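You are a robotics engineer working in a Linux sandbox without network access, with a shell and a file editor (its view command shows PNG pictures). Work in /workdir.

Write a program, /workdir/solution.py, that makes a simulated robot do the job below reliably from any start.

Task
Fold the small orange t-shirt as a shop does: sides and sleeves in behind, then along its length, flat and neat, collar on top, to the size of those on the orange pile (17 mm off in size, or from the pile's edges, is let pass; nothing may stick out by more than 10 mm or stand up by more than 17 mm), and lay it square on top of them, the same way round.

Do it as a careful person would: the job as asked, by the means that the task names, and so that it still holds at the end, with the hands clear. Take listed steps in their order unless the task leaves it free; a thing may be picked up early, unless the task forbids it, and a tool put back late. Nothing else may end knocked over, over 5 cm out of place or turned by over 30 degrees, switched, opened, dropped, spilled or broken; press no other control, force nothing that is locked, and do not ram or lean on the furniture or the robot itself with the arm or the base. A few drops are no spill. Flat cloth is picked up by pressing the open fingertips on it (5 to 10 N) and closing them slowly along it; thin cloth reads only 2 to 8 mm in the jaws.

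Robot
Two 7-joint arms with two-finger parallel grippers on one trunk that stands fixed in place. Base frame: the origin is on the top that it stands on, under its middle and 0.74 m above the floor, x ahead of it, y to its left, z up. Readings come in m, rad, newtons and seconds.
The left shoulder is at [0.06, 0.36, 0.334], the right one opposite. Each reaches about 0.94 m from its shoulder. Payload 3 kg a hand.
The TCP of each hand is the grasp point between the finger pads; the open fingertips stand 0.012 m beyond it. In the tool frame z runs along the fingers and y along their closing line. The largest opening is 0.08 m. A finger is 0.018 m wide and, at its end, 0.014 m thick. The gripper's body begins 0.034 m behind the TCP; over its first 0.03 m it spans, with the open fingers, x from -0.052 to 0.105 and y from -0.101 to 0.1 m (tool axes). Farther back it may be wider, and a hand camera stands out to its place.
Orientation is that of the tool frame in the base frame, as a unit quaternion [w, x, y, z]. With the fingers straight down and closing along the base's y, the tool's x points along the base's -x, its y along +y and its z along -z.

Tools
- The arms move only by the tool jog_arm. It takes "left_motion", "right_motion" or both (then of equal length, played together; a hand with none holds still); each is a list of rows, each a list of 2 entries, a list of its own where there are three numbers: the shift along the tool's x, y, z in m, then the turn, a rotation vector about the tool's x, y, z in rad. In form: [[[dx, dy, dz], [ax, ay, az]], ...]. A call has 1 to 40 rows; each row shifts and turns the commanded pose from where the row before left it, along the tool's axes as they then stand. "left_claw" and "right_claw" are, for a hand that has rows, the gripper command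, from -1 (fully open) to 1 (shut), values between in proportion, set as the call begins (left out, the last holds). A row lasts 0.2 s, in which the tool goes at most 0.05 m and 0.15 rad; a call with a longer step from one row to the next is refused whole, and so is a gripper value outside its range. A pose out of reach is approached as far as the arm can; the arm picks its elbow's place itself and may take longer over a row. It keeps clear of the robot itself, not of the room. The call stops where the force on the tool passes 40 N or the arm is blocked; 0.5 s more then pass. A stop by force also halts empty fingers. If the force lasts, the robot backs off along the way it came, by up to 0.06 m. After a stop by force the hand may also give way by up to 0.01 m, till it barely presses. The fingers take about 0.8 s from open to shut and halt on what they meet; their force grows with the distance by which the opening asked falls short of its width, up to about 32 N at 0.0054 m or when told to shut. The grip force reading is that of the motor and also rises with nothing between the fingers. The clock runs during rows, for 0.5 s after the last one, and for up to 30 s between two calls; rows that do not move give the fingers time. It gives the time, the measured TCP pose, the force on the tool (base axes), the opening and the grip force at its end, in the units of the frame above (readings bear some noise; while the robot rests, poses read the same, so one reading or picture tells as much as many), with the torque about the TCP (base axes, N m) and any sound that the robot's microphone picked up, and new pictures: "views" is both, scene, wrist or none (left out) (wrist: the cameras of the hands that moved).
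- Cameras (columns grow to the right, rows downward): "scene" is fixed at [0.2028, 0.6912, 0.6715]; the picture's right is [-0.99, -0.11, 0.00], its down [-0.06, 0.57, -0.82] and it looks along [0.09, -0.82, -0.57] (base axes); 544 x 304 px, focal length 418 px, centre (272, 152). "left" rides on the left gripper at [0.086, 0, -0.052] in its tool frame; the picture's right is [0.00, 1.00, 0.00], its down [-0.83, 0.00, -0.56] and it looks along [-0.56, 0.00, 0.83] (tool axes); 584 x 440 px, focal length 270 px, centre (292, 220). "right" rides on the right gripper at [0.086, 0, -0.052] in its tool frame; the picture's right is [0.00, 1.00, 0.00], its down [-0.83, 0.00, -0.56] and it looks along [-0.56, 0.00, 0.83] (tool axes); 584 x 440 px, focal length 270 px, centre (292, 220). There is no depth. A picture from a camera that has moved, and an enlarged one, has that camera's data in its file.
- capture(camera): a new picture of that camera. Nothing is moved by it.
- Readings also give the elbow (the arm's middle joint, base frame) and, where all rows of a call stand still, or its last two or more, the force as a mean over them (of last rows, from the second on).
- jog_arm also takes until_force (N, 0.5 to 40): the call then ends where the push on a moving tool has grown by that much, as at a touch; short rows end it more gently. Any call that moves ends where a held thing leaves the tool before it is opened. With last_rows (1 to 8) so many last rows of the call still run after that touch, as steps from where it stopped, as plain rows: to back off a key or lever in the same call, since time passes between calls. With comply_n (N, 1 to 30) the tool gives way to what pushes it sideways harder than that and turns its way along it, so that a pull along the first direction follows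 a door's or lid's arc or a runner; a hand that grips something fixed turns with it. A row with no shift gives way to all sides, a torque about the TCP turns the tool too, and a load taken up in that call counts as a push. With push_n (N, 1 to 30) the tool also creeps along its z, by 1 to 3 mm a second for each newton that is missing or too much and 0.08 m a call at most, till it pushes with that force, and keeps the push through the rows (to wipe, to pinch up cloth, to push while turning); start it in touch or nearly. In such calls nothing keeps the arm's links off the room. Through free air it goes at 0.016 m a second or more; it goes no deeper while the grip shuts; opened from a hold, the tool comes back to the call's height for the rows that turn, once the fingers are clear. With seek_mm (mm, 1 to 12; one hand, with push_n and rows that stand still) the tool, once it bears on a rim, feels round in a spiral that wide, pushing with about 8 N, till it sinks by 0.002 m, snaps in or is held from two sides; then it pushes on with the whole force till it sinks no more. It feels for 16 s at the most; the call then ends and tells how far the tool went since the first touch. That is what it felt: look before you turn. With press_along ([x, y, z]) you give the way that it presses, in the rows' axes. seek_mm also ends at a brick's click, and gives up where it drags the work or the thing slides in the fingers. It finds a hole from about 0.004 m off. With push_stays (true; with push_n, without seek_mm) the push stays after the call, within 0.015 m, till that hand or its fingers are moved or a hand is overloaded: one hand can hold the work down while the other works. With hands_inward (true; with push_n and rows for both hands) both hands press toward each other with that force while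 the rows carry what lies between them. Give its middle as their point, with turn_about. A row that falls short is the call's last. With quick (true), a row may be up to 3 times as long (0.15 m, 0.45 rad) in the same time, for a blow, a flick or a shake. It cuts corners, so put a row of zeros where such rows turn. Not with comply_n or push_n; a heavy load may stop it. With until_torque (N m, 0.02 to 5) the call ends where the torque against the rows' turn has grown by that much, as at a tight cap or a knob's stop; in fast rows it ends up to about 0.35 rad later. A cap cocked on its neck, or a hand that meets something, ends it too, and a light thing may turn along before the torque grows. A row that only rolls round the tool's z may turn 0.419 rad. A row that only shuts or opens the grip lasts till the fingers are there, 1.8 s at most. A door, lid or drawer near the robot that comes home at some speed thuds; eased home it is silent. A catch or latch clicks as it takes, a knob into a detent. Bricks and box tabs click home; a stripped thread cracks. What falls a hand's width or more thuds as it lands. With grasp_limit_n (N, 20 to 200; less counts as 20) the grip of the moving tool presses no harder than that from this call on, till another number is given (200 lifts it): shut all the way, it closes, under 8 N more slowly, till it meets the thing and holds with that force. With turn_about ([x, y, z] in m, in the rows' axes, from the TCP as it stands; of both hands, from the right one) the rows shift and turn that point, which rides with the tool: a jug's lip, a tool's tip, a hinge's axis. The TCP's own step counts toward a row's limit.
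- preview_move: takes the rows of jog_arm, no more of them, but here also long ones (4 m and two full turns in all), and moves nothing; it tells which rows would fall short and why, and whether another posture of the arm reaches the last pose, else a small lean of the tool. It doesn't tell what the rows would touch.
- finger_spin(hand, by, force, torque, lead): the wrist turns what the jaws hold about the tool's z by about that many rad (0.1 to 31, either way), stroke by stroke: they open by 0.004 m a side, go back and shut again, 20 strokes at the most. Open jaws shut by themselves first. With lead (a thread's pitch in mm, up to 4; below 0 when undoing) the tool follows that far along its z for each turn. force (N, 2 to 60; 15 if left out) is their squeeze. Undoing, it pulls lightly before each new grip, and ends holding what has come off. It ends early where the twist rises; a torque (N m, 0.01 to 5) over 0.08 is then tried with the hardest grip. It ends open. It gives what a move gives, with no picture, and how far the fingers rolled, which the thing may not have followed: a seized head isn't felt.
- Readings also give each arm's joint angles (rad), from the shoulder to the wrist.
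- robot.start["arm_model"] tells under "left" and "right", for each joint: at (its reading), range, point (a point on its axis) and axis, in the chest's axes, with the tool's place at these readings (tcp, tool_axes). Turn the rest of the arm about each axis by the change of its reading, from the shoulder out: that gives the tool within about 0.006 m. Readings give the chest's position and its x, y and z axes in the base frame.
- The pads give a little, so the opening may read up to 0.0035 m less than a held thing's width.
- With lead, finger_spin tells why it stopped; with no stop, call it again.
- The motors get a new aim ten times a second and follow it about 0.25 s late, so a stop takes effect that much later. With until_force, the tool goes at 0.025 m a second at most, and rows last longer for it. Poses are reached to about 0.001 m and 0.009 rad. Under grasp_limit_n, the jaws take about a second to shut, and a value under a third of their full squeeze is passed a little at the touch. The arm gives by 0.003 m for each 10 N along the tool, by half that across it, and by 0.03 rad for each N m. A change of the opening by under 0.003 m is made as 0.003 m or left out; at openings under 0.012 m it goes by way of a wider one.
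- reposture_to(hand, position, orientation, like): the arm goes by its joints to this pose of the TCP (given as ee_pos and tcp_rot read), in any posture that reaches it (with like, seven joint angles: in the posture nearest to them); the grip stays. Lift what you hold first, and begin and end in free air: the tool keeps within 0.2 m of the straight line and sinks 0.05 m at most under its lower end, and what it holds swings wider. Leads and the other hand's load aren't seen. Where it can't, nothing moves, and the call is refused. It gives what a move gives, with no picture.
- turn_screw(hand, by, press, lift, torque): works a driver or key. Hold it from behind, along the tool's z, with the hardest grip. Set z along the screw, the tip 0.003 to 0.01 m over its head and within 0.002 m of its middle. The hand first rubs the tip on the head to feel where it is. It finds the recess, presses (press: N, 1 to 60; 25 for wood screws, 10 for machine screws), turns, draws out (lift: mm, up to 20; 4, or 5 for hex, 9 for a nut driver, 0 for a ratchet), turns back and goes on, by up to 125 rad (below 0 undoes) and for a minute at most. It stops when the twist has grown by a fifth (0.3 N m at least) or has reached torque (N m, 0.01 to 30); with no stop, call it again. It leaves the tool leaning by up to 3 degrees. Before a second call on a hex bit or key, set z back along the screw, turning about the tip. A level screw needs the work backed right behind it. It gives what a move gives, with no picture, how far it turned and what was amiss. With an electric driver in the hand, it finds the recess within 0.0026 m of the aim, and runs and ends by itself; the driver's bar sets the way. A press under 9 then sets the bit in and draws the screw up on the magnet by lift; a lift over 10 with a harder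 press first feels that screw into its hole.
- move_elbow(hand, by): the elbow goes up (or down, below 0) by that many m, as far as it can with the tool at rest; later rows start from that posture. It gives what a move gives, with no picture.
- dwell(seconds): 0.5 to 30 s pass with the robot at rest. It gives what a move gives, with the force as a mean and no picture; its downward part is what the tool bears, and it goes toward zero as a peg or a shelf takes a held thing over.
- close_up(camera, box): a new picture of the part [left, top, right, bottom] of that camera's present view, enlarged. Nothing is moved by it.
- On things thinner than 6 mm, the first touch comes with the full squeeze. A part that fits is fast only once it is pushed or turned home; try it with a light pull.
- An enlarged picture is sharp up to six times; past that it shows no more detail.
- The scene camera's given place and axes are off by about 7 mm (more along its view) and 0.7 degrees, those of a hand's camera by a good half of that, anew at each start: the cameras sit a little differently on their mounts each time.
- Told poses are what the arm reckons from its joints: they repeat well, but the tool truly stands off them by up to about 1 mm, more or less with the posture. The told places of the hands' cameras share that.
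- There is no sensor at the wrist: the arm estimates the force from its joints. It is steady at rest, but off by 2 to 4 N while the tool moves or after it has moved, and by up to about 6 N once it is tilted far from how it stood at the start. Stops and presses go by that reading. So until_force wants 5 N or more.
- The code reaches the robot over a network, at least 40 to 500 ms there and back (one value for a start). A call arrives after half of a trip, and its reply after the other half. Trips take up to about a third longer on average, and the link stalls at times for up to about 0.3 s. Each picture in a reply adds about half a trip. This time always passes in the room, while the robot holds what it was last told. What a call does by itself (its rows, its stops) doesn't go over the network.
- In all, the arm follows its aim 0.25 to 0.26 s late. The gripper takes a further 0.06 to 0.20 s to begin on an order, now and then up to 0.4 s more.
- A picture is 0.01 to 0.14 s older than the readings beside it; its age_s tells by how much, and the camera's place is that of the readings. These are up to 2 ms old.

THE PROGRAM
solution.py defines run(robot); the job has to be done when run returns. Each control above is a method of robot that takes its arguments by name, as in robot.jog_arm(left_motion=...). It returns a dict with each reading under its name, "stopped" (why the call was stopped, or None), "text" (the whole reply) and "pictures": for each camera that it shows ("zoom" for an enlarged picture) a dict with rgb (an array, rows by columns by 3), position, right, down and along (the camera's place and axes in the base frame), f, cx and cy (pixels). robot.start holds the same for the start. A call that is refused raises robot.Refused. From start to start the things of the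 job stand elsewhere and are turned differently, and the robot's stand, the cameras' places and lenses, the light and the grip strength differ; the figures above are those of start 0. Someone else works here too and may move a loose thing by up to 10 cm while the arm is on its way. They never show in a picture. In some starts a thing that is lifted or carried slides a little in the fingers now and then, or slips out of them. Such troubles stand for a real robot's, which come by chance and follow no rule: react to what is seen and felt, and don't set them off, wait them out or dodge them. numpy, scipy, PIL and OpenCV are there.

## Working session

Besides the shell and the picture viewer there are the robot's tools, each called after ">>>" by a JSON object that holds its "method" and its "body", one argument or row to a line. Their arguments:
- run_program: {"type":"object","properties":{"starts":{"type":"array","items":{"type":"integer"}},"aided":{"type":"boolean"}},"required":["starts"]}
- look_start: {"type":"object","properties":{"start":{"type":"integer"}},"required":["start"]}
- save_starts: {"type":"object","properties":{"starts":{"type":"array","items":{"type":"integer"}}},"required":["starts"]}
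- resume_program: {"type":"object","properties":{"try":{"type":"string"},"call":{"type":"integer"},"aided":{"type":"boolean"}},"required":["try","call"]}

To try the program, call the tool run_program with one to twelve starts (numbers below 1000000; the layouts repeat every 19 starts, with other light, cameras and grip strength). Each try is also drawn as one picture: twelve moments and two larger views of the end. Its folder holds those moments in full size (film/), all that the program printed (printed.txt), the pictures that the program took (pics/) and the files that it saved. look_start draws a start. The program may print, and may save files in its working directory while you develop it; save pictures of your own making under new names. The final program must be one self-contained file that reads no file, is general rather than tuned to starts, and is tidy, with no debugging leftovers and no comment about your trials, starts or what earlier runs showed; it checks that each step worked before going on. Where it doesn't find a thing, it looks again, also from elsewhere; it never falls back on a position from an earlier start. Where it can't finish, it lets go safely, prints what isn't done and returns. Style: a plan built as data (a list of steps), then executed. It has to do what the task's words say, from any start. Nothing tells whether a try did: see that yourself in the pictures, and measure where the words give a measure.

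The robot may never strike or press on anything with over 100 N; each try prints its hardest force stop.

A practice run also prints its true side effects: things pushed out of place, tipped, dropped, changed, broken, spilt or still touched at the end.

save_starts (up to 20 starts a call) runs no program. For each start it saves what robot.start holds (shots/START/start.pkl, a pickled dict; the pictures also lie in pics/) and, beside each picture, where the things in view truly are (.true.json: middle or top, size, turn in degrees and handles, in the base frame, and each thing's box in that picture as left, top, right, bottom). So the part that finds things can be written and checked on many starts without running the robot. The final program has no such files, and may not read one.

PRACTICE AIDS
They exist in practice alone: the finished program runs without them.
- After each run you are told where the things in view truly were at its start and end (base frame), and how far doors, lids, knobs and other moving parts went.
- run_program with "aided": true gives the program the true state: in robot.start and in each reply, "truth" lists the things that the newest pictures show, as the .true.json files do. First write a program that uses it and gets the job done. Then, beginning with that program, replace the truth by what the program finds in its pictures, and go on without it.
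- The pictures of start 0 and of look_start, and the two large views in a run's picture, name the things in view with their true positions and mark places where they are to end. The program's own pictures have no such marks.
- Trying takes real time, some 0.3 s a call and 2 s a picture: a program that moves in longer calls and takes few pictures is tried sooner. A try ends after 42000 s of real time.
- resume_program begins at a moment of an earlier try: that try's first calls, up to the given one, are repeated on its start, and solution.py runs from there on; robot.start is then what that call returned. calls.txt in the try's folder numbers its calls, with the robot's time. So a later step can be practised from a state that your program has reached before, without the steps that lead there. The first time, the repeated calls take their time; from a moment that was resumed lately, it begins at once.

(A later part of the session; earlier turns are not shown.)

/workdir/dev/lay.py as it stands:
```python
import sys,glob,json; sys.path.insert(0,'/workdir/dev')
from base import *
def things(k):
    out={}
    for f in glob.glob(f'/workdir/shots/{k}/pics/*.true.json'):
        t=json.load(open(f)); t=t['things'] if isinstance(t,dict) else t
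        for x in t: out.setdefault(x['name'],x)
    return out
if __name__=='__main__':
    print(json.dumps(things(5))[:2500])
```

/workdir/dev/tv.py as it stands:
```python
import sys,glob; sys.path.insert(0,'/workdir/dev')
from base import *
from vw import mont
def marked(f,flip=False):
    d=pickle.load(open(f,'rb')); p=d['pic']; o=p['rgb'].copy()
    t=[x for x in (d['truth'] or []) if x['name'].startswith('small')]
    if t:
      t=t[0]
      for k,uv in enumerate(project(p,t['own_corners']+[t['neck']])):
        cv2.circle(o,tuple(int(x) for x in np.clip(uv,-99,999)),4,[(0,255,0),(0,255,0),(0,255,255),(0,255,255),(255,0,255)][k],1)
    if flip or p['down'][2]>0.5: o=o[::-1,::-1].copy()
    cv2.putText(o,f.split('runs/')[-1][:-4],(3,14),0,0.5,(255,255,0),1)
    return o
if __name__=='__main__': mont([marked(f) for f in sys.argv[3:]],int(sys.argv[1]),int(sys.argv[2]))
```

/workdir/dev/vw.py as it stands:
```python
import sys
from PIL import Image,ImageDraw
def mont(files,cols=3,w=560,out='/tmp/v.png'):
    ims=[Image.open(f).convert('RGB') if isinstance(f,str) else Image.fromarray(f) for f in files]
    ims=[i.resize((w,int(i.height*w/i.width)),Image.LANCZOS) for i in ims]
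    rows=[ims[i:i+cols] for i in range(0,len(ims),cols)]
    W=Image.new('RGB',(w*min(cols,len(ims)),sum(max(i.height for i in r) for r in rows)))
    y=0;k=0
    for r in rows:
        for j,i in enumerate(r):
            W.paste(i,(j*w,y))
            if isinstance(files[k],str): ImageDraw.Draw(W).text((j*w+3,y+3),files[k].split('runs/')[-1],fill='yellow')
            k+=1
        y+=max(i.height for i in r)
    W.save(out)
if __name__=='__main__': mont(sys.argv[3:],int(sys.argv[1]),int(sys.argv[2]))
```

```bash
cd /workdir; for i in 8 9 10 11 12 13 14; do echo "## e$i"; cat dev/e$i.py; done
```

```text
## e8
def run(robot):
    b=Bot(robot); t=time.time()
    b.move(left=([0.33,0.04,0.42],ori(0,-34)),right=([0.35,-0.38,0.3],ori(45,0)),left_claw=-1,right_claw=-1)
    topzoom(b,'left',[0.36,0.03],0.27,'top'); log(b.shirt()); log(t,time.time())
## e9
def run(robot):
    b=Bot(robot); t=time.time()
    b.move(left=([0.5,0.0,0.15],ori(0,0)),right=([0.25,-0.15,0.15],ori(45,0)))
    pinch(b,{'left':([0.508,-0.108,0],ori(0,0)),'right':([0.195,-0.068,0.003],ori(45,0))})
    b.shot('left','pl'); b.shot('right','pr'); log(corners(b))
    def both(t,h,dh=0.08,L=0.275): return {'left':(ST(0.48,t,h),ori(0,0)),'right':(ST(0.48-L,t,h+dh),ori(45,0))}
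    b.move(left=(b.cmd['left'][0]+[0,0,0.15],None),right=(b.cmd['right'][0]+[0.03,0,0.2],None))
    mv(b,both(-0.08,0.42),hold=2); b.say('hang'); b.shot('scene','hang'); log(corners(b))
    mv(b,both(-0.10,0.375),v=0.03)
    mv(b,both(-0.26,0.22),v=0.03); b.shot('scene','l1'); log(corners(b))
    d=both(-0.47,0.02); d['right']=(ST(0.48-0.275,-0.52,0.02),None)
    d0=both(-0.44,0.04)
    mv(b,{h:[d0[h],d[h]] for h in d},v=0.03); b.shot('scene','l2'); log(corners(b)); b.say('laid')
    b.claw(left=0.3,right=0.3,rows=1)
    b.move(left=[(b.cmd['left'][0]+[0,0,0.08],None),(ST(0.34,-0.33,0.4),ori(0,-34))],right=[(b.cmd['right'][0]+[0,0,0.08],None),([0.35,-0.42,0.25],ori(45,0))])
    b.claw(left=-1,rows=1)
    topzoom(b,'left',ST(0.31,-0.31),0.3,'top'); log(b.shirt()); log(time.time()-t)
## e10
O=V(0.625,0.135,0); A=V(-0.866,-0.5,0); Lt=V(0.5,-0.866,0)
def P(al,la,z=0): return O+al*A+la*Lt+V(0,0,z)
def tilt(axis,deg,R): return Rot.from_rotvec(np.array(axis)*np.radians(deg)).as_matrix()@R
def fold(b,G,line,tl,zend=0.024,n=6):
    sg=np.sign(line); W={}
    for h,(al,la,R) in G.items():
        r=abs(la)-abs(line); W[h]=[]
        for k in range(1,n+1):
            th=np.pi*k/n
            z=0.014+0.8*r*np.sin(th)+(zend-0.014)*k/n
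            W[h].append((P(al,line+sg*r*np.cos(th),z),tilt(np.cross(V(0,0,1),-sg*Lt),tl[h]*k/n,R)))
    mv(b,W,v=0.025); b.say('folded')
def run(robot):
    b=Bot(robot); t=time.time()
    b.move(left=(P(0.02,-0.14,0.15),ori(30,0)),right=(P(0.286,-0.185,0.15),ori(30,0)))
    G={'left':(0.02,-0.143,ori(30,0)),'right':(0.286,-0.187,ori(30,0))}
    pinch(b,{h:(P(al,la),R) for h,(al,la,R) in G.items()})
    fold(b,G,-0.0945,{'left':15,'right':15})
    b.shot('left','f1l'); b.shot('right','f1r')
    b.move(left=(b.pose('left')[0],None),right=(b.pose('right')[0],None),left_claw=0.4,right_claw=0.4,hold=3); b.say('open')
    b.move(left=[(b.pose('left')[0]+0.02*Lt,None),(b.pose('left')[0]+0.02*Lt+[0,0,0.08],None),(P(0.15,0,0.4),ori(30,-34))],right=[(b.pose('right')[0]+0.02*Lt,None),(b.pose('right')[0]+0.02*Lt+[0,0,0.08],None),(P(0.45,0.25,0.2),ori(120,0))])
    topzoom(b,'left',P(0.2,0),0.26,'top1'); b.say('looked')
    b.move(left=(P(0.02,0.14,0.15),ori(30,0)),right=(P(0.325,0.2,0.15),ori(120,0)))
    G={'left':(0.02,0.143,ori(30,0)),'right':(0.325,0.2,ori(120,0))}
    pinch(b,{h:(P(al,la),R) for h,(al,la,R) in G.items()})
    fold(b,G,0.0945,{'left':15,'right':35},zend=0.028)
    b.shot('left','f2l'); b.shot('right','f2r')
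    b.move(left=(b.pose('left')[0],None),right=(b.pose('right')[0],None),left_claw=0.4,right_claw=0.4,hold=3); b.say('open')
    b.move(left=[(b.pose('left')[0]-0.02*Lt,None),(b.pose('left')[0]-0.02*Lt+[0,0,0.08],None),(P(0.15,0,0.4),ori(30,-34))],right=[(b.pose('right')[0]-0.02*Lt,None),(b.pose('right')[0]-0.02*Lt+[0,0,0.08],None),(P(0.45,0.25,0.2),ori(60,0))])
    topzoom(b,'left',P(0.2,0),0.26,'top2'); b.say('looked'); log(b.shirt())
## e11
def U(deg): return V(np.cos(np.radians(deg)),np.sin(np.radians(deg)),0)
O=V(0.647,0.133,0); A=U(202); Lt=U(112)
def P(al,la,z=0): return O+al*A+la*Lt+V(0,0,z)
def tilt(axis,deg,R): return Rot.from_rotvec(np.array(axis)*np.radians(deg)).as_matrix()@R
Z=V(0,0,1)
def run(robot):
    b=Bot(robot); t=time.time()
    RL,RR=ori(-68,25),ori(112,25)
    b.move(left=(P(0.0,0.055,0.15),RL),right=[(P(0.1,-0.25,0.2),RR),(P(0.0,-0.055,0.15),RR)][1])
    pinch(b,{'left':(P(0.008,0.055,0.003),RL),'right':(P(0.008,-0.055,0.003),RR)},w=0.046)
    W={'left':[],'right':[]}; n=8; r=0.152
    for k in range(1,n+1):
        th=np.pi*k/n
        for h,la,R in (('left',0.055,RL),('right',-0.055,RR)):
            W[h].append((P(0.16-r*np.cos(th),la,0.014+0.75*r*np.sin(th)+0.03*k/n),tilt(np.cross(Z,A),20*k/n,R)))
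    mv(b,W,v=0.03); b.say('folded'); b.shot('scene','s1')
    b.move(left=(b.pose('left')[0],None),right=(b.pose('right')[0],None),left_claw=0.4,right_claw=0.4,hold=1); b.say('open')
    l,r_=b.pose('left')[0],b.pose('right')[0]
    b.move(left=[(l+0.025*A,None),(l+0.025*A+0.08*Z,None),(P(0.15,0,0.4),ori(22,-34))],right=[(r_+0.025*A,None),(r_+0.025*A+0.08*Z,None),([0.5,-0.25,0.2],ori(75,56))],left_claw=0.4)
    b.claw(left=-1,rows=1)
    topzoom(b,'left',P(0.27,0),0.18,'top1'); b.say('looked'); log(b.shirt())
    R0=ori(-68,0)
    b.move(left=(P(0.165,0,0.12),R0))
    pinch(b,{'left':(P(0.168,0,0.008),R0)},w=0.056)
    b.shot('left','pin')
    b.move(left=[(P(0.2,0,0.1),None),(P(0.34,0,0.25),None),(P(0.34,0,0.33),None)],v=0.03); b.say('lifted')
    b.shot('right','hang1'); b.shot('scene','s2')
    C=V(0.731,0.302,0.048); u=U(155); R1=ori(65,0)
    b.move(left=(C+0.125*u+0.27*Z,R1),v=0.03,hold=3); b.shot('right','hang2'); b.shot('scene','s3')
    b.move(left=[(C+0.125*u+0.225*Z,R1),(C+0.03*u+0.155*Z,tilt(np.cross(Z,-u),10,R1))],v=0.02); b.shot('right','lay1')
    b.move(left=[(C-0.05*u+0.085*Z,tilt(np.cross(Z,-u),20,R1)),(C-0.10*u+0.035*Z,tilt(np.cross(Z,-u),30,R1))],v=0.02); b.shot('right','lay2'); b.say('laid')
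    b.move(left=(b.pose('left')[0],None),left_claw=0.2,hold=1)
    l=b.pose('left')[0]
    b.move(left=[(l-0.03*u+0.01*Z,None),(l-0.04*u+0.1*Z,None),(C+0.33*Z+0.08*U(0),ori(0,-34))])
    b.claw(left=-1,rows=1)
    topzoom(b,'left',C,0.18,'top2',z=0.05); b.shot('right','end'); log(b.shirt()); log(time.time()-t)
## e12
def U(deg): return V(np.cos(np.radians(deg)),np.sin(np.radians(deg)),0)
Z=V(0,0,1)
def tr(b,n):
    t=b.last['truth']; t=t['things'] if isinstance(t,dict) else t
    return [x for x in t if x['name'].startswith(n)]
def run(robot):
    b=Bot(robot); D=[]
    jog=robot.jog_arm
    def J(**k):
        q={h:b.last[h+'_joint angles'] for h in HANDS}; t0=b.last['time_s']; r=jog(**k); D.append((q,k,{h:r[h+'_joint angles'] for h in HANDS},r['time_s']-t0,r['text'])); return r
    class W:
        def __getattr__(s,n): return J if n=='jog_arm' else getattr(robot,n)
    b.r=W()
    b.move(left=([0.35,0.2,0.5],ori(0,-34)),right=([0.4,-0.35,0.3],ori(30,0)))
    b.shot('left','a'); K=int(np.argmin([np.linalg.norm(np.array(x[0])-b.shirt()['centre'][:2]) for x in TAB])); B=dict(centre=TAB[K][1],yaw=TAB[K][2])
    c=V(*B['centre'][:2],0); yaw=B['yaw']; u=U(yaw)
    var=int(round(c[0]*1000+c[1]*1000))%3; pit=[0,8,14][var]; log('pitch',pit)
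    zt=0.0135+0.009*np.sin(np.radians(pit))
    R=ori(yaw,pit); p=c-u*(0.115+0.02)
    b.move(left=[(p+0.12*Z,R),(p+0.03*Z,R)]); b.move(left=(p+zt*Z,R),v=0.01); b.say('down'); b.shot('left','p0'); b.shot('scene','s0')
    b.move(left=(p+zt*Z+u*0.07,R),v=0.012); b.say('half'); b.shot('left','p1')
    b.move(left=(p+zt*Z+u*0.13,R),v=0.012); b.say('pushed')
    b.move(left=[(p+zt*Z+u*0.12,R),(p+u*0.11+0.12*Z,R),([0.4,0.25,0.5],ori(0,-34))])
    b.shot('left','b'); log([(x['name'],x['centre'],x.get('yaw')) for x in tr(b,'')])
    c=c+u*0.12; u=-U(yaw)
    R=ori(yaw-180,pit); p=c-u*(0.115+0.02)
    b.move(left=[(p+0.15*Z,ori(yaw-90,0)),(p+0.12*Z,R),(p+0.03*Z,R)]); b.move(left=(p+zt*Z,R),v=0.01); b.say('down')
    b.move(left=(p+zt*Z+u*0.13,R),v=0.012); b.say('pushed')
    b.move(left=[(p+zt*Z+u*0.12,R),(p+u*0.11+0.12*Z,R)])
    for h,by in (('left',0.3),('right',0.3),('left',-0.05),('right',-0.05)):
        t0=b.last['time_s']; e0=b.last[h+'_elbow']; b.upd(robot.move_elbow(hand=h,by=by)); log('elbow',h,by,b.last['time_s']-t0,e0,b.last[h+'_elbow'],b.last[h+'_joint angles'])
    t0=b.last['time_s']; b.upd(robot.reposture_to(hand='left',position=[0.35,0.2,0.5],orientation=mquat(ori(0,-34)),like=[0.4,-0.4,0,2.0,0,0.5,0.4])); log('repost',b.last['time_s']-t0,b.last['left_joint angles'])
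    b.shot('left','c'); log([(x['name'],x['centre'],x.get('yaw')) for x in tr(b,'')])
    rng=np.random.default_rng(int(c[0]*1e4))
    for i in range(14):
        b.move(right=([rng.uniform(0.3,0.5),rng.uniform(-0.4,-0.15),rng.uniform(0.15,0.5)],ori(rng.uniform(-20,150),rng.uniform(-30,40))))
    pickle.dump((robot.start['arm_model'],D),open('D.pkl','wb'))
## e13
def U(deg): return V(np.cos(np.radians(deg)),np.sin(np.radians(deg)),0)
O=V(0.647,0.133,0); A=U(202); Lt=U(112)
def P(al,la,z=0): return O+al*A+la*Lt+V(0,0,z)
def tilt(axis,deg,R): return Rot.from_rotvec(np.array(axis)*np.radians(deg)).as_matrix()@R
Z=V(0,0,1)
def run(robot):
    b=Bot(robot); t=time.time(); b.arm={h:Arm(AM[h],V(0,0,0.3341)) for h in HANDS}
    R=ori(-68,0)
    repost(b,'right',[0.5,-0.3,0.2],ori(90,70)); repost(b,'left',P(0,0,0.15),R); b.claw(right=-1,rows=1)
    pinch(b,{'left':(P(0.008,0.0,0.0),R)},w=0.046)
    W=[]; n=8; r=0.152
    for k in range(1,n+1):
        th=np.pi*k/n
        W.append((P(0.16-r*np.cos(th),0,0.014+0.8*r*np.sin(th)+0.035*k/n),tilt(np.cross(Z,A),25*k/n,R)))
    b.move(left=W[:4],v=0.03); b.shot('right','m1'); b.move(left=W[4:],v=0.03); b.say('folded'); b.shot('right','m2')
    b.move(left=(b.pose('left')[0],None),left_claw=0.4,hold=1); b.say('open')
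    l=b.pose('left')[0]
    b.move(left=[(l+0.025*A,None),(l+0.025*A+0.08*Z,None)])
    b.move(left=(P(0.2,0,0.3),ori(-68,-34)),left_claw=-1)
    topzoom(b,'left',P(0.27,0),0.18,'top1'); b.say('looked'); log(b.shirt())
    b.move(left=(P(0.165,0,0.12),R))
    pinch(b,{'left':(P(0.168,0,0.004),R)},w=0.056)
    b.shot('left','pin')
    b.move(left=[(P(0.2,0,0.1),None),(P(0.34,0,0.25),None),(P(0.34,0,0.33),None)],v=0.03); b.say('lifted')
    b.shot('right','hang1'); b.shot('scene','s2')
    C=V(0.731,0.302,0.048); u=U(155); R1=ori(65,0)
    b.move(left=(C+0.125*u+0.27*Z,R1),right=([0.62,-0.05,0.2],ori(75,75)),v=0.03,hold=3); b.shot('right','hang2'); b.shot('scene','s3')
    b.move(left=[(C+0.125*u+0.225*Z,R1),(C+0.03*u+0.155*Z,tilt(np.cross(Z,-u),10,R1))],v=0.02); b.shot('right','lay1')
    b.move(left=[(C-0.05*u+0.085*Z,tilt(np.cross(Z,-u),20,R1)),(C-0.10*u+0.035*Z,tilt(np.cross(Z,-u),30,R1))],v=0.02); b.shot('right','lay2'); b.say('laid')
    b.move(left=(b.pose('left')[0],None),left_claw=0.2,hold=1)
    l=b.pose('left')[0]
    b.move(left=[(l-0.03*u+0.01*Z,None),(l-0.04*u+0.1*Z,None)])
    b.move(left=(C+0.28*Z+0.05*U(45),ori(45,-34)),left_claw=-1)
    topzoom(b,'left',C,0.18,'top2',z=0.05); b.shot('right','end'); log(b.shirt()); log(time.time()-t)
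## e14
def U(deg): return V(np.cos(np.radians(deg)),np.sin(np.radians(deg)),0)
O=V(0.647,0.133,0); A=U(202); Lt=U(112)
def P(al,la,z=0): return O+al*A+la*Lt+V(0,0,z)
def tilt(axis,deg,R): return Rot.from_rotvec(np.array(axis)*np.radians(deg)).as_matrix()@R
Z=V(0,0,1)
def side(b,n):
    b.shot('right',n,[150,20,440,240]); s=b.shirt(); log(n,s and s['top_z'])
def run(robot):
    b=Bot(robot); t=time.time(); b.arm={h:Arm(AM[h],V(0,0,0.3341)) for h in HANDS}
    R=ori(-68,0)
    repost(b,'right',P(0.17,-0.24,0.09),ori(112,80)); repost(b,'left',P(0.1,-0.07,0.15),R); b.claw(right=-1,left=-1,rows=1)
    side(b,'a0')
    b.move(left=(P(0.1,-0.072,0.022),R)); b.move(left=(P(0.1,-0.072,0.014),R),push_n=15,hold=4); b.say('press'); side(b,'a1')
    b.move(left=(P(0.1,-0.072,0.1),R),hold=2); side(b,'a2')
    pinch(b,{'left':(P(0.008,0.0,0.0),R)},w=0.046)
    W=[]; n=8; r=0.156
    for k in range(1,n+1):
        th=np.pi*k/n
        W.append((P(0.164-r*np.cos(th),0,0.014+0.7*r*np.sin(th)+0.035*k/n),tilt(np.cross(Z,A),20*k/n,R)))
    b.move(left=W,v=0.04); b.say('folded')
    b.move(left=(b.pose('left')[0],None),left_claw=0.4,hold=1); b.say('open')
    l=b.pose('left')[0]
    b.move(left=[(l+0.025*A,None),(l+0.025*A+0.08*Z,None)])
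    R2=ori(22,0)
    b.move(left=(P(0.17,-0.035,0.12),R2),left_claw=-1); side(b,'b0')
    b.move(left=(P(0.17,-0.035,0.028),R2),v=0.03); b.move(left=(P(0.17,-0.035,0.024),R2),push_n=15,hold=4); b.say('press'); side(b,'b1')
    b.move(left=[(P(0.17,-0.035,0.09),R2),(P(0.17,0.035,0.09),R2)]); side(b,'b2')
    b.move(left=(P(0.17,0.035,0.028),R2),v=0.03); b.move(left=(P(0.17,0.035,0.024),R2),push_n=15,hold=4); b.say('press')
    b.move(left=(P(0.17,0.035,0.12),R2),hold=3); side(b,'b3')
    b.upd(robot.dwell(seconds=3)); side(b,'b4')
    b.move(left=(P(0.2,0,0.3),ori(22,-34)))
    topzoom(b,'left',P(0.27,0),0.18,'top1'); log(b.shirt()); log(time.time()-t)
```

```bash
cd /workdir; for i in 4 5 6 7; do echo "## e$i"; cat dev/e$i.py; done; python3 dev/lay.py
```

```text
## e4
def J(b,tag): print(tag,'t=%.1f'%b.last['time_s'],np.round(b.last['left_joint angles'],2),np.round(b.last['right_joint angles'],2))
def run(robot):
    b=Bot(robot); t=time.time()
    H=np.array([0.38,0.0,0])
    def at(dy,z,dx=0): return H+[dx,dy,z]
    b.move(left=(at(0.3,0.3),ori(-90,56)),right=(at(0,0.3),ori(90,0))); J(b,'a')
    b.move(right=(at(0,0.7),ori(90,45))); J(b,'b')
    b.move(left=(at(0.1,0.22),ori(-90,100))); J(b,'c')
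    b.move(left=(at(0.0,0.24),ori(-90,100))); J(b,'d')
    b.move(left=(at(0.15,0.5),ori(-90,45)),right=(at(-0.15,0.5),ori(90,45))); J(b,'e')
    b.move(left=(at(0.0,0.8),ori(-90,60)),right=(at(-0.3,0.4),ori(90,56))); J(b,'f')
    b.move(right=(at(-0.1,0.2),ori(90,100))); J(b,'g')
    b.move(right=(at(0,0.22),ori(90,100))); J(b,'h')
    b.move(right=(at(0,0.25),ori(90,130))); J(b,'h2')
    b.move(left=(at(0.28,0.5),ori(-90,45)),right=(at(-0.28,0.5),ori(90,45))); J(b,'i')
    b.move(left=(at(0.28,0.15,-0.15),ori(-90,45)),right=(at(-0.28,0.15,-0.15),ori(90,45))); J(b,'j')
## e5
H=np.array([0.38,0.0,0])
def at(dy,z,dx=0): return H+[dx,dy,z]
SG={'left':1,'right':-1}; OT={'left':'right','right':'left'}
def corners(b):
    s=b.shirt(); return np.array(s['own_corners']+[s['neck']])
def mv(b,d,**k): return b.move(**d,**k)
def run(robot):
    b=Bot(robot); t=time.time()
    c=np.array(b.shirt()['centre']); k=int(round(c[0]*1000))
    var={333:0,418:1,294:2,322:3,405:4,325:5}[k]
    off=[(0,0),(0.04,0.03),(-0.04,0.0),(0.0,-0.06),(0.03,-0.04),(0.0,0.05)][var]
    g=c+[off[0],off[1],0]
    b.move(left=(at(0.35,0.35),ori(-90,56)),right=([g[0],g[1],0.1],ori(90,0)))
    b.move(right=([g[0],g[1],[0.04,0.025,0.035,0.02,0.025,0.03][var]],None),v=0.03); b.say('down')
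    b.claw(right=1,rows=1); b.say('shut')
    b.move(right=[([g[0],g[1],0.3],None),(at(0,0.68),ori(90,45))]); b.say('up')
    hold='right'
    for it in range(2):
        tk=OT[hold]; sg=SG[tk]
        b.shot(tk,f'h{it}a'); C=corners(b); print(C)
        i=np.argmin(C[:4,2]); 
        p=b.cmd[hold][0]+[0,0,0.22-C[i,2]]
        mv(b,{hold:(p,None),tk:(at(sg*0.25,0.25),ori(-90*sg,80))},hold=2); b.say('raised')
        b.shot(tk,f'h{it}b'); C=corners(b); print(C); tip=C[i]
        mv(b,{tk:[(tip+[0,sg*0.07,0.0],ori(-90*sg,100)),(tip+[0,0,0.018],None)]},v=[0.045,0.02])
        b.shot(tk,f'h{it}c'); print(corners(b)[i])
        b.claw(**{tk:1},rows=1); b.say('taken')
        b.shot(tk,f'h{it}d'); print(corners(b)[i])
        if it==0:
            mv(b,{'left':(at(0.1,0.55),ori(-90,45)),'right':(at(-0.1,0.55),ori(90,45))})
            b.shot('scene','sw')
            b.claw(**{hold:-1},rows=1)
            mv(b,{tk:(at(0,0.75),ori(-90*sg,50)),hold:(at(-sg*0.33,0.4),ori(90*sg,56))},hold=2); b.say('swapped')
            hold=tk
    L=np.linalg.norm(b.pose('left')[0]-b.pose('right')[0]); print('L',L)
    mv(b,{'left':(at(L/2,0.45),ori(-90,45)),'right':(at(-L/2,0.45),ori(90,45))},hold=2); b.say('stretched')
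    b.shot('scene','st'); print(corners(b)); b.shot('left','stl')
    print(time.time()-t)
## e6
def run(robot):
    b=Bot(robot); t=time.time()
    c=np.array(b.shirt()['centre']); k=int(round(c[0]*1000))
    var={333:0,418:1,294:2,322:3,405:4,325:5}[k]
    C=corners(b); u=C[2]-C[3]; u[2]=0; u/=np.linalg.norm(u); a=np.arctan2(u[1],u[0])-np.radians(57)
    g=c+rz(a)@[0,0.05,0]
    b.move(left=(at(0.35,0.35),ori(-90,56)),right=([g[0],g[1],0.1],ori(90+np.degrees(a),0)))
    b.move(right=([g[0],g[1],0.03],None),v=0.03); b.say('down')
    b.claw(right=1,rows=1); b.say('shut')
    b.move(right=[([g[0],g[1],0.3],None),(at(0,0.5),ori(90,30))],hold=3); b.say('up')
    hold='right'
    for it in range(2):
        tk=OT[hold]; sg=SG[tk]
        b.shot(tk,f'h{it}a'); C=corners(b); log(C)
        if it==0:
            i=np.argmin(C[:2,2]); p=b.cmd[hold][0]+[0,0,0.22-C[i,2]]
            mv(b,{hold:(p,None),tk:(at(sg*0.25,0.25),ori(-90*sg,80))},hold=2); b.say('raised')
            b.shot(tk,f'h{it}b'); C=corners(b); log(C); tip=C[i]
            mv(b,{tk:[(tip+[0,sg*0.07,0.0],ori(-90*sg,100)),(tip+[0,0,0.015],None)]},v=[0.045,0.02])
        else:
            i=1-i
            for rep in range(2):
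                d=C[i]-b.cmd[hold][0]; az=np.degrees(np.arctan2(d[1],d[0])); log('az',az)
                e=(-90-az+180)%360-180
                if abs(e)<35: break
                e=np.clip(e,-100,100)
                mv(b,{hold:(b.cmd[hold][0],rz(np.radians(e))@b.cmd[hold][1])},hold=3)
                b.shot(tk,f'h{it}b{rep}'); C=corners(b); log(C)
            tip=C[i]; d=tip-b.cmd[hold][0]; d[2]=0; d/=np.linalg.norm(d); az=np.degrees(np.arctan2(-d[1],-d[0])); az=np.clip(az,30,150)
            mv(b,{tk:[(tip+d*0.07,ori(az,90)),(tip-d*0.008+[0,0,0.008],None)]},v=[0.045,0.02])
        b.shot(tk,f'h{it}c'); log(corners(b)[i])
        b.claw(**{tk:1},rows=1); b.say('taken')
        if it==0:
            mv(b,{'left':(at(0.1,0.5),ori(-90,45)),'right':(at(-0.1,0.5),ori(90,45))})
            b.claw(**{hold:-1},rows=1)
            mv(b,{tk:(at(0.05,0.62),ori(-90*sg,15)),hold:(at(-sg*0.33,0.3),ori(90*sg,62))},hold=2); b.say('swapped')
            hold=tk
    L=np.linalg.norm(b.pose('left')[0]-b.pose('right')[0]); log('L',L)
    L=max(L,0.25)
    x0,x1=[(0.15,0.5),(0.15,0.52),(0.5,0.15),(0.5,0.15),(0.5,0.17),(0.15,0.45)][var]
    y=[0.03,0.03,0.06,0.0,0.06,0.0][var]
    def both(x,z,pit=45): return {'left':(V(x,y+L/2,z),ori(-90,pit)),'right':(V(x,y-L/2,z),ori(90,pit))}
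    mv(b,both(0.38,0.5),hold=2); b.say('stretched')
    b.shot('scene','st'); log(corners(b))
    mv(b,both(max(x0,0.2),0.42)); b.shot('scene','st1'); log(corners(b))
    mv(b,both(max(x0,0.2)*0.8+0.2*x1,0.28),v=0.03); b.shot('scene','st2'); log(corners(b))
    mv(b,both(x1,0.035,30),v=0.03); b.shot('scene','st3'); log(corners(b)); b.say('laid')
    b.claw(left=-0.3,right=-0.3,rows=1)
    b.move(left=[(b.cmd['left'][0]+[0,0.04,0.04],None),(V(0.3,0.2,0.3),ori(-30,0)),(V(0.30,0.05,0.45),ori(0,-34))],right=[(b.cmd['right'][0]+[0,-0.04,0.04],None),(V(0.3,-0.3,0.3),ori(45,0)),(V(0.3,-0.35,0.3),ori(45,0))],left_claw=-1,right_claw=-1)
    b.shot('left','top'); log(b.shirt())
    log(time.time()-t)
## e7
def run(robot):
    b=Bot(robot); t=time.time()
    b.move(left=([0.35,0.2,0.25],ori(-30,0)),right=([0.35,-0.45,0.35],ori(0,0)))
    p,R=b.cmd['left']
    for q,Q in [([0.15,0.2,0.02],ori(-30,0)),([0.08,0.05,0.1],ori(-60,0)),([0.2,0.14,0.28],ori(-90,45)),([0.3,0,0.1],ori(-30,0)),([0.35,-0.3,0.3],ori(-30,0))]:
        r=robot.preview_move(left_motion=rows_to(p,R,[(q,Q)]))
        log(q,r['text'][:500],[k for k in r if k not in robot.start])
    log(time.time()-t)
    r=b.move(left=([0.2,0.14,0.28],ori(-90,45))); log(r['text'][:300],r['text'][-400:])
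    r=b.move(left=([0.2,0.14,0.1],ori(-90,45))); log(r['text'][:600],r['text'][-400:])
    b.shot('scene','s')
{"small orange t-shirt": {"name": "small orange t-shirt", "centre": [0.418, 0.038, 0.022], "corners": [[0.486, -0.051, 0.015], [0.499, 0.087, 0.017], [0.339, 0.117, 0.011], [0.342, -0.066, 0.005]], "top_z": 0.065, "own_corners": [[0.462, 0.005, 0.003], [0.411, 0.039, 0.002], [0.456, 0.097, 0.001], [0.337, -0.055, 0.002]], "lies_open": 0.22, "neck": [0.365, 0.062, 0.002], "box": [224, 204, 310, 268]}, "folded orange t-shirt": {"name": "folded orange t-shirt", "centre": [0.731, 0.302, 0.037], "size": [0.189, 0.229, 0.021], "yaw": 65.0, "tilt": 0, "foot_top_z": [0.027, 0.048]}, "shirt board": {"name": "shirt board", "centre": [0.725, 0.3, 0.003], "size": [0.23, 0.28, 0.006], "yaw": 64.0, "tilt": 0, "foot_top_z": [0.0, 0.006], "box": [363, 294, 390, 304]}}
```

View /workdir/start0/pics/000_scene.png

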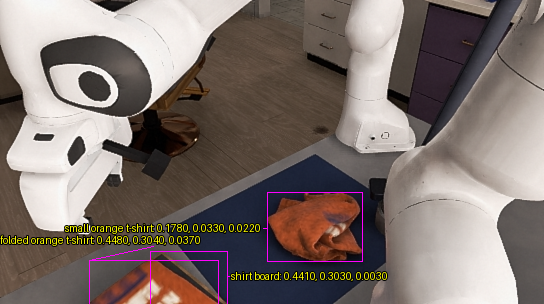

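```bash
cd /workdir; ls runs/005_start0 runs/010_start13 runs/017_start0 runs/015_start5 runs/014_start5 runs/018_start18; cat dev/e3.py; python3 dev/tv.py 5 390 runs/005_start*/a.pkl runs/010_start*/a.pkl
```

```text
runs/005_start0:
a.pkl
a.png
calls.txt
film
film.png
pics
printed.txt
solution.py

runs/010_start13:
a.pkl
a.png
calls.txt
film
film.png
pics
printed.txt
solution.py

runs/014_start5:
calls.txt
film
film.png
hang.pkl
hang.png
l1.pkl
l1.png
l2.pkl
l2.png
log.txt
pics
pl.pkl
pl.png
pr.pkl
pr.png
printed.txt
solution.py
top.pkl
top.png

runs/015_start5:
calls.txt
f1l.pkl
f1l.png
f1r.pkl
f1r.png
f2l.pkl
f2l.png
f2r.pkl
f2r.png
film
film.png
log.txt
pics
printed.txt
solution.py
top1.pkl
top1.png
top2.pkl
top2.png

runs/017_start0:
a.pkl
a.png
calls.txt
film
film.png
pics
printed.txt
solution.py

runs/018_start18:
D.pkl
a.pkl
a.png
b.pkl
b.png
c.pkl
c.png
calls.txt
film
film.png
log.txt
p0.pkl
p0.png
p1.pkl
p1.png
pics
printed.txt
s0.pkl
s0.png
solution.py
def run(robot):
    b=Bot(robot); t=time.time()
    b.move(left=([0.30,0.13,0.55],ori(0,-34)),right=([0.3,-0.35,0.35],ori(0,0)))
    b.shot('left','a')
    print(t,time.time())
```

View /tmp/v.png

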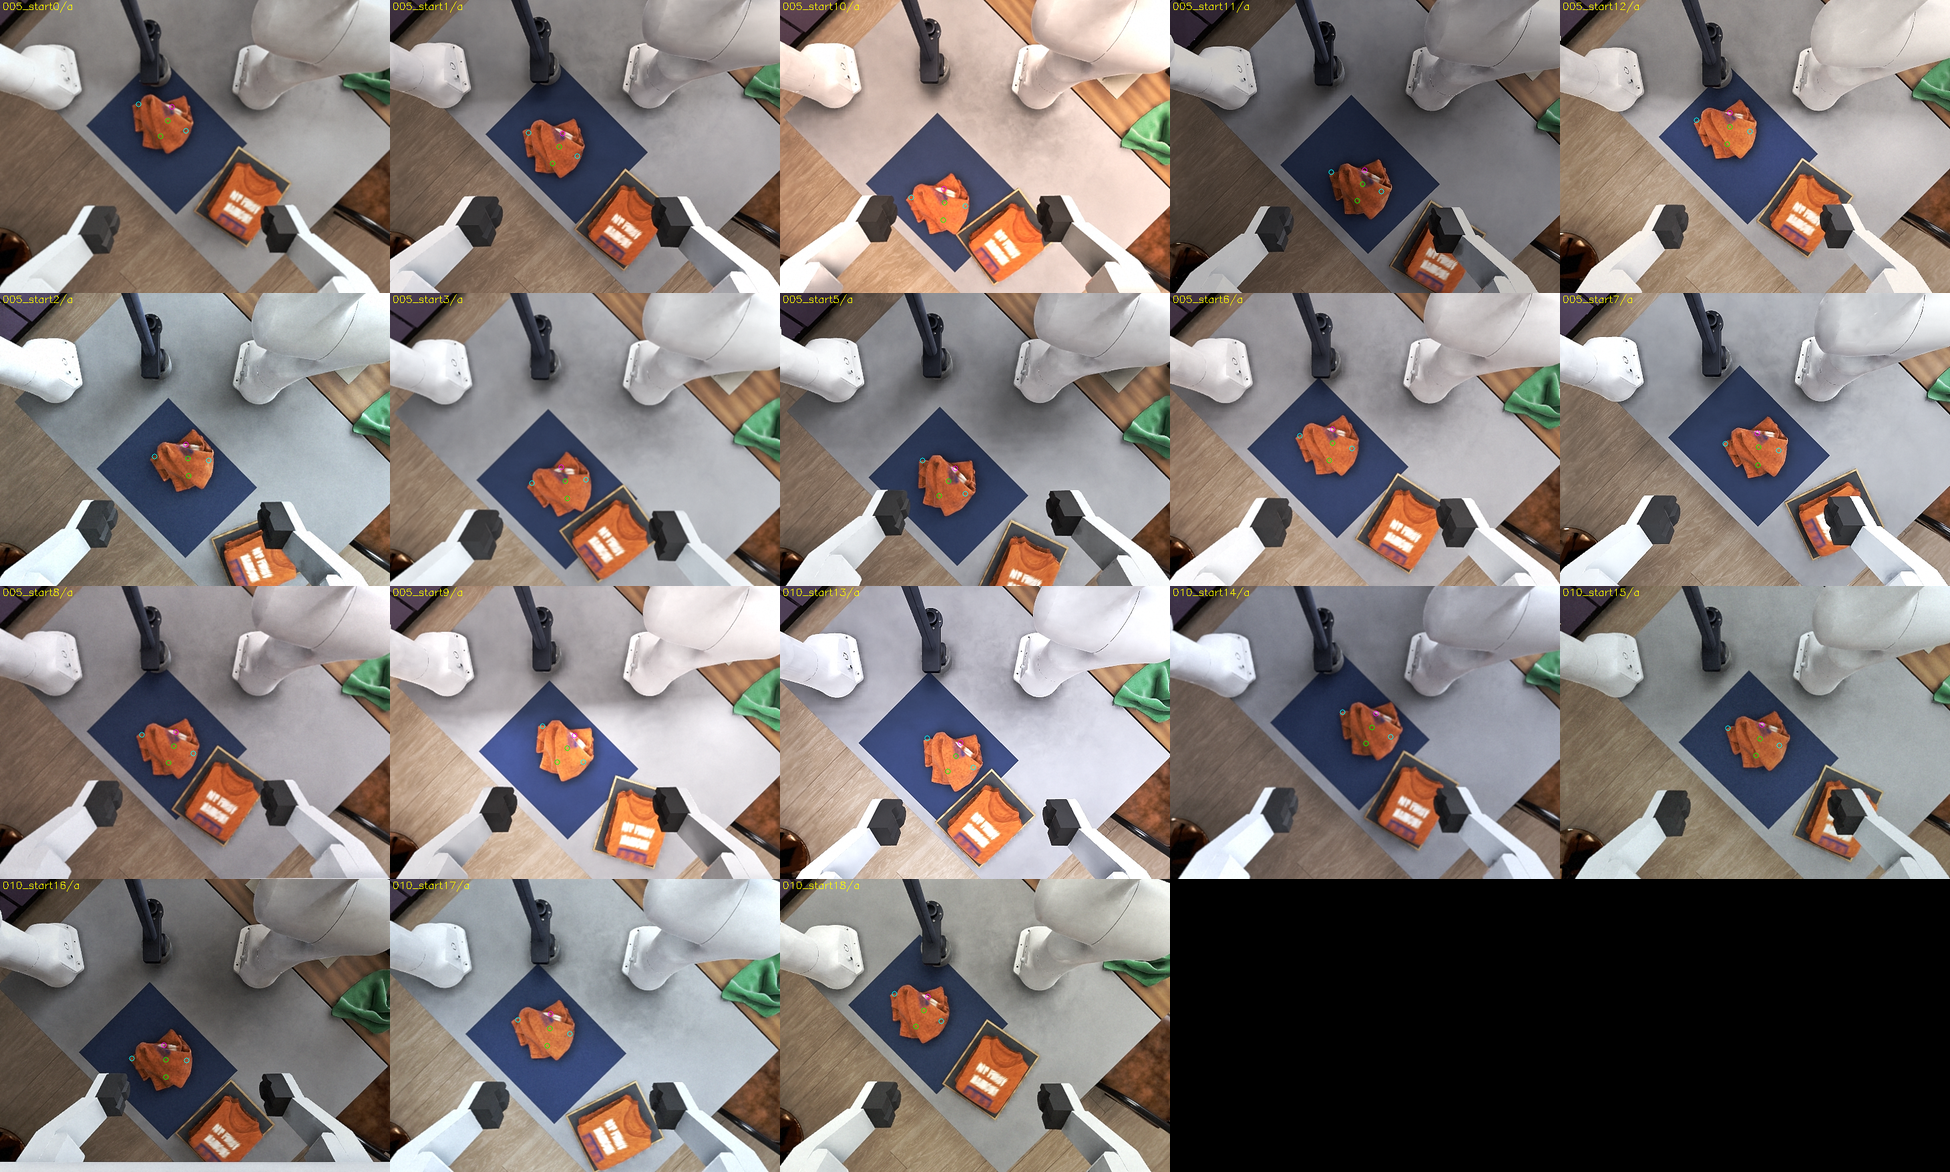

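```bash
cd /workdir; python3 dev/tv.py 3 600 runs/014_start5/top.pkl runs/015_start5/top1.pkl runs/015_start5/top2.pkl runs/019_start5/top1.pkl runs/019_start5/top2.pkl runs/020_start5/top1.pkl; cat runs/014_start5/log.txt; cat runs/015_start5/log.txt
```

```text
  off right [ 0.0004 -0.0004  0.0094] 0.003
  at t=68.3 l: p[ 0.5093 -0.1081  0.0177] F[0.  0.7 0.2] w0.0396 g0.1 r: p[ 0.1954 -0.0684  0.0294] F[0.4 0.8 0.4] w0.04 g0.0
  pushed t=69.6 l: p[ 0.5097 -0.1082  0.0149] F[-0.9  1.5  4.9] w0.0396 g0.5 r: p[ 0.1953 -0.0683  0.0267] F[1.  0.6 0.7] w0.04 g0.1
  shut t=72.8 l: p[ 0.5103 -0.1084  0.0152] F[0.  0.2 0.6] w0.0033 g31.2 r: p[ 0.1965 -0.0694  0.0201] F[ 0.8 -0.5  1.1] w0.0019 g31.0
[[ 0.575  0.168  0.01 ]
 [ 0.523 -0.109  0.014]
 [ 0.184 -0.077  0.001]
 [ 0.239  0.184  0.001]
 [ 0.194  0.001  0.004]]
hang t=80.1 l: p[0.3959 0.283  0.4195] F[ 0.7 -0.8 -1. ] w0.0033 g30.7 r: p[0.2013 0.0888 0.4996] F[1.1 0.8 1.1] w0.0019 g30.9
[[0.465 0.327 0.128]
 [0.409 0.282 0.418]
 [0.182 0.08  0.478]
 [0.243 0.124 0.005]
 [0.218 0.028 0.224]]
[[ 0.533  0.269  0.002]
 [ 0.536  0.154  0.219]
 [ 0.308 -0.046  0.279]
 [ 0.247  0.134  0.001]
 [ 0.293 -0.039  0.022]]
[[ 0.547  0.257  0.002]
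 [ 0.684  0.007  0.019]
 [ 0.498 -0.233  0.01 ]
 [ 0.28   0.128  0.001]
 [ 0.31  -0.083  0.003]]
laid t=88.7 l: p[0.6704 0.0071 0.02  ] F[-0.9 -0.3  0. ] w0.0033 g30.9 r: p[ 0.5131 -0.2247  0.0214] F[0.1 1.3 0.6] w0.0019 g31.3
{'name': 'small orange t-shirt', 'centre': [0.452, 0.018, 0.007], 'corners': [[0.694, 0.004, 0.024], [0.551, 0.264, 0.01], [0.243, 0.116, 0.019], [0.496, -0.235, -0.001]], 'top_z': 0.03, 'own_corners': [[0.547, 0.257, 0.002], [0.691, 0.0, 0.015], [0.496, -0.232, 0.006], [0.28, 0.128, 0.001]], 'lies_open': 0.85, 'neck': [0.308, -0.083, 0.003]}
525.1147382259369
  at t=106.4 l: p[0.5369 0.2488 0.0168] F[-0.7 -0.9  1.3] w0.0396 g0.1 r: p[0.2847 0.1543 0.0177] F[2.1 1.6 0.4] w0.04 g0.0
  pushed t=107.6 l: p[0.5369 0.2488 0.0152] F[-1.3 -0.7  4.4] w0.0392 g0.0 r: p[0.2846 0.1544 0.015 ] F[0.6 0.4 5.6] w0.04 g0.1
  shut t=109.5 l: p[0.5372 0.2486 0.0151] F[-1.5 -2.3  6.5] w0.003 g30.2 r: p[0.2851 0.1545 0.0151] F[2.1 0.7 5.7] w0.003 g31.0
folded t=112.9 l: p[0.5844 0.1648 0.0224] F[ 0.6 -0.9  1.9] w0.003 g30.8 r: p[ 0.3752 -0.007   0.0217] F[1.2 1.  1. ] w0.003 g31.0
open t=115.9 l: p[0.5842 0.1646 0.0217] F[ 0.3 -1.1  1.6] w0.0237 g0.1 r: p[ 0.3752 -0.007   0.0217] F[1.2 0.9 0.5] w0.0237 g0.0
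looked t=119.9 l: p[0.4968 0.0593 0.4008] F[ 0.9  1.1 -0.2] w0.0237 g0.0 r: p[ 0.3599 -0.3064  0.2004] F[ 1.3  2.3 -0.7] w0.0237 g0.0
  at t=125.2 l: p[0.68   0.001  0.0168] F[-0.3 -1.8  0.7] w0.04 g0.1 r: p[ 0.4439 -0.2009  0.0165] F[ 1.1  1.7 -0.8] w0.0396 g0.0
  pushed t=126.4 l: p[0.6799 0.001  0.0151] F[-1.1 -1.9  3.8] w0.04 g0.3 r: p[ 0.4443 -0.2008  0.0149] F[-1.1  1.   5.9] w0.0396 g0.1
  shut t=128.6 l: p[0.68   0.0011 0.0151] F[ 0.  -1.6  4.7] w0.0033 g31.6 r: p[ 0.4447 -0.2006  0.0152] F[1.4 1.4 4.6] w0.003 g31.4
folded t=132.5 l: p[0.6298 0.0851 0.0258] F[-0.7  0.   0.6] w0.0033 g31.3 r: p[ 0.3371 -0.0187  0.0254] F[ 1.7 -1.1  1.5] w0.0026 g30.9
open t=135.5 l: p[0.6297 0.0849 0.0258] F[-0.2  0.2  0.4] w0.0241 g0.0 r: p[ 0.3371 -0.019   0.0249] F[ 0.7 -0.5  0.4] w0.0237 g0.0
looked t=138.9 l: p[0.495  0.0604 0.3999] F[1.2 1.3 0. ] w0.0241 g0.0 r: p[ 0.3589 -0.305   0.2006] F[1.3 1.  0.3] w0.0237 g0.0
{'name': 'small orange t-shirt', 'centre': [0.444, 0.043, 0.01], 'corners': [[0.68, 0.059, 0.009], [0.609, 0.208, 0.013], [0.27, 0.06, 0.013], [0.298, -0.094, 0.019]], 'top_z': 0.047, 'own_corners': [[0.61, 0.165, 0.014], [0.642, 0.116, 0.028], [0.349, -0.049, 0.033], [0.362, 0.03, 0.008]], 'lies_open': 0.47, 'neck': [0.278, -0.047, 0.006]}
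```

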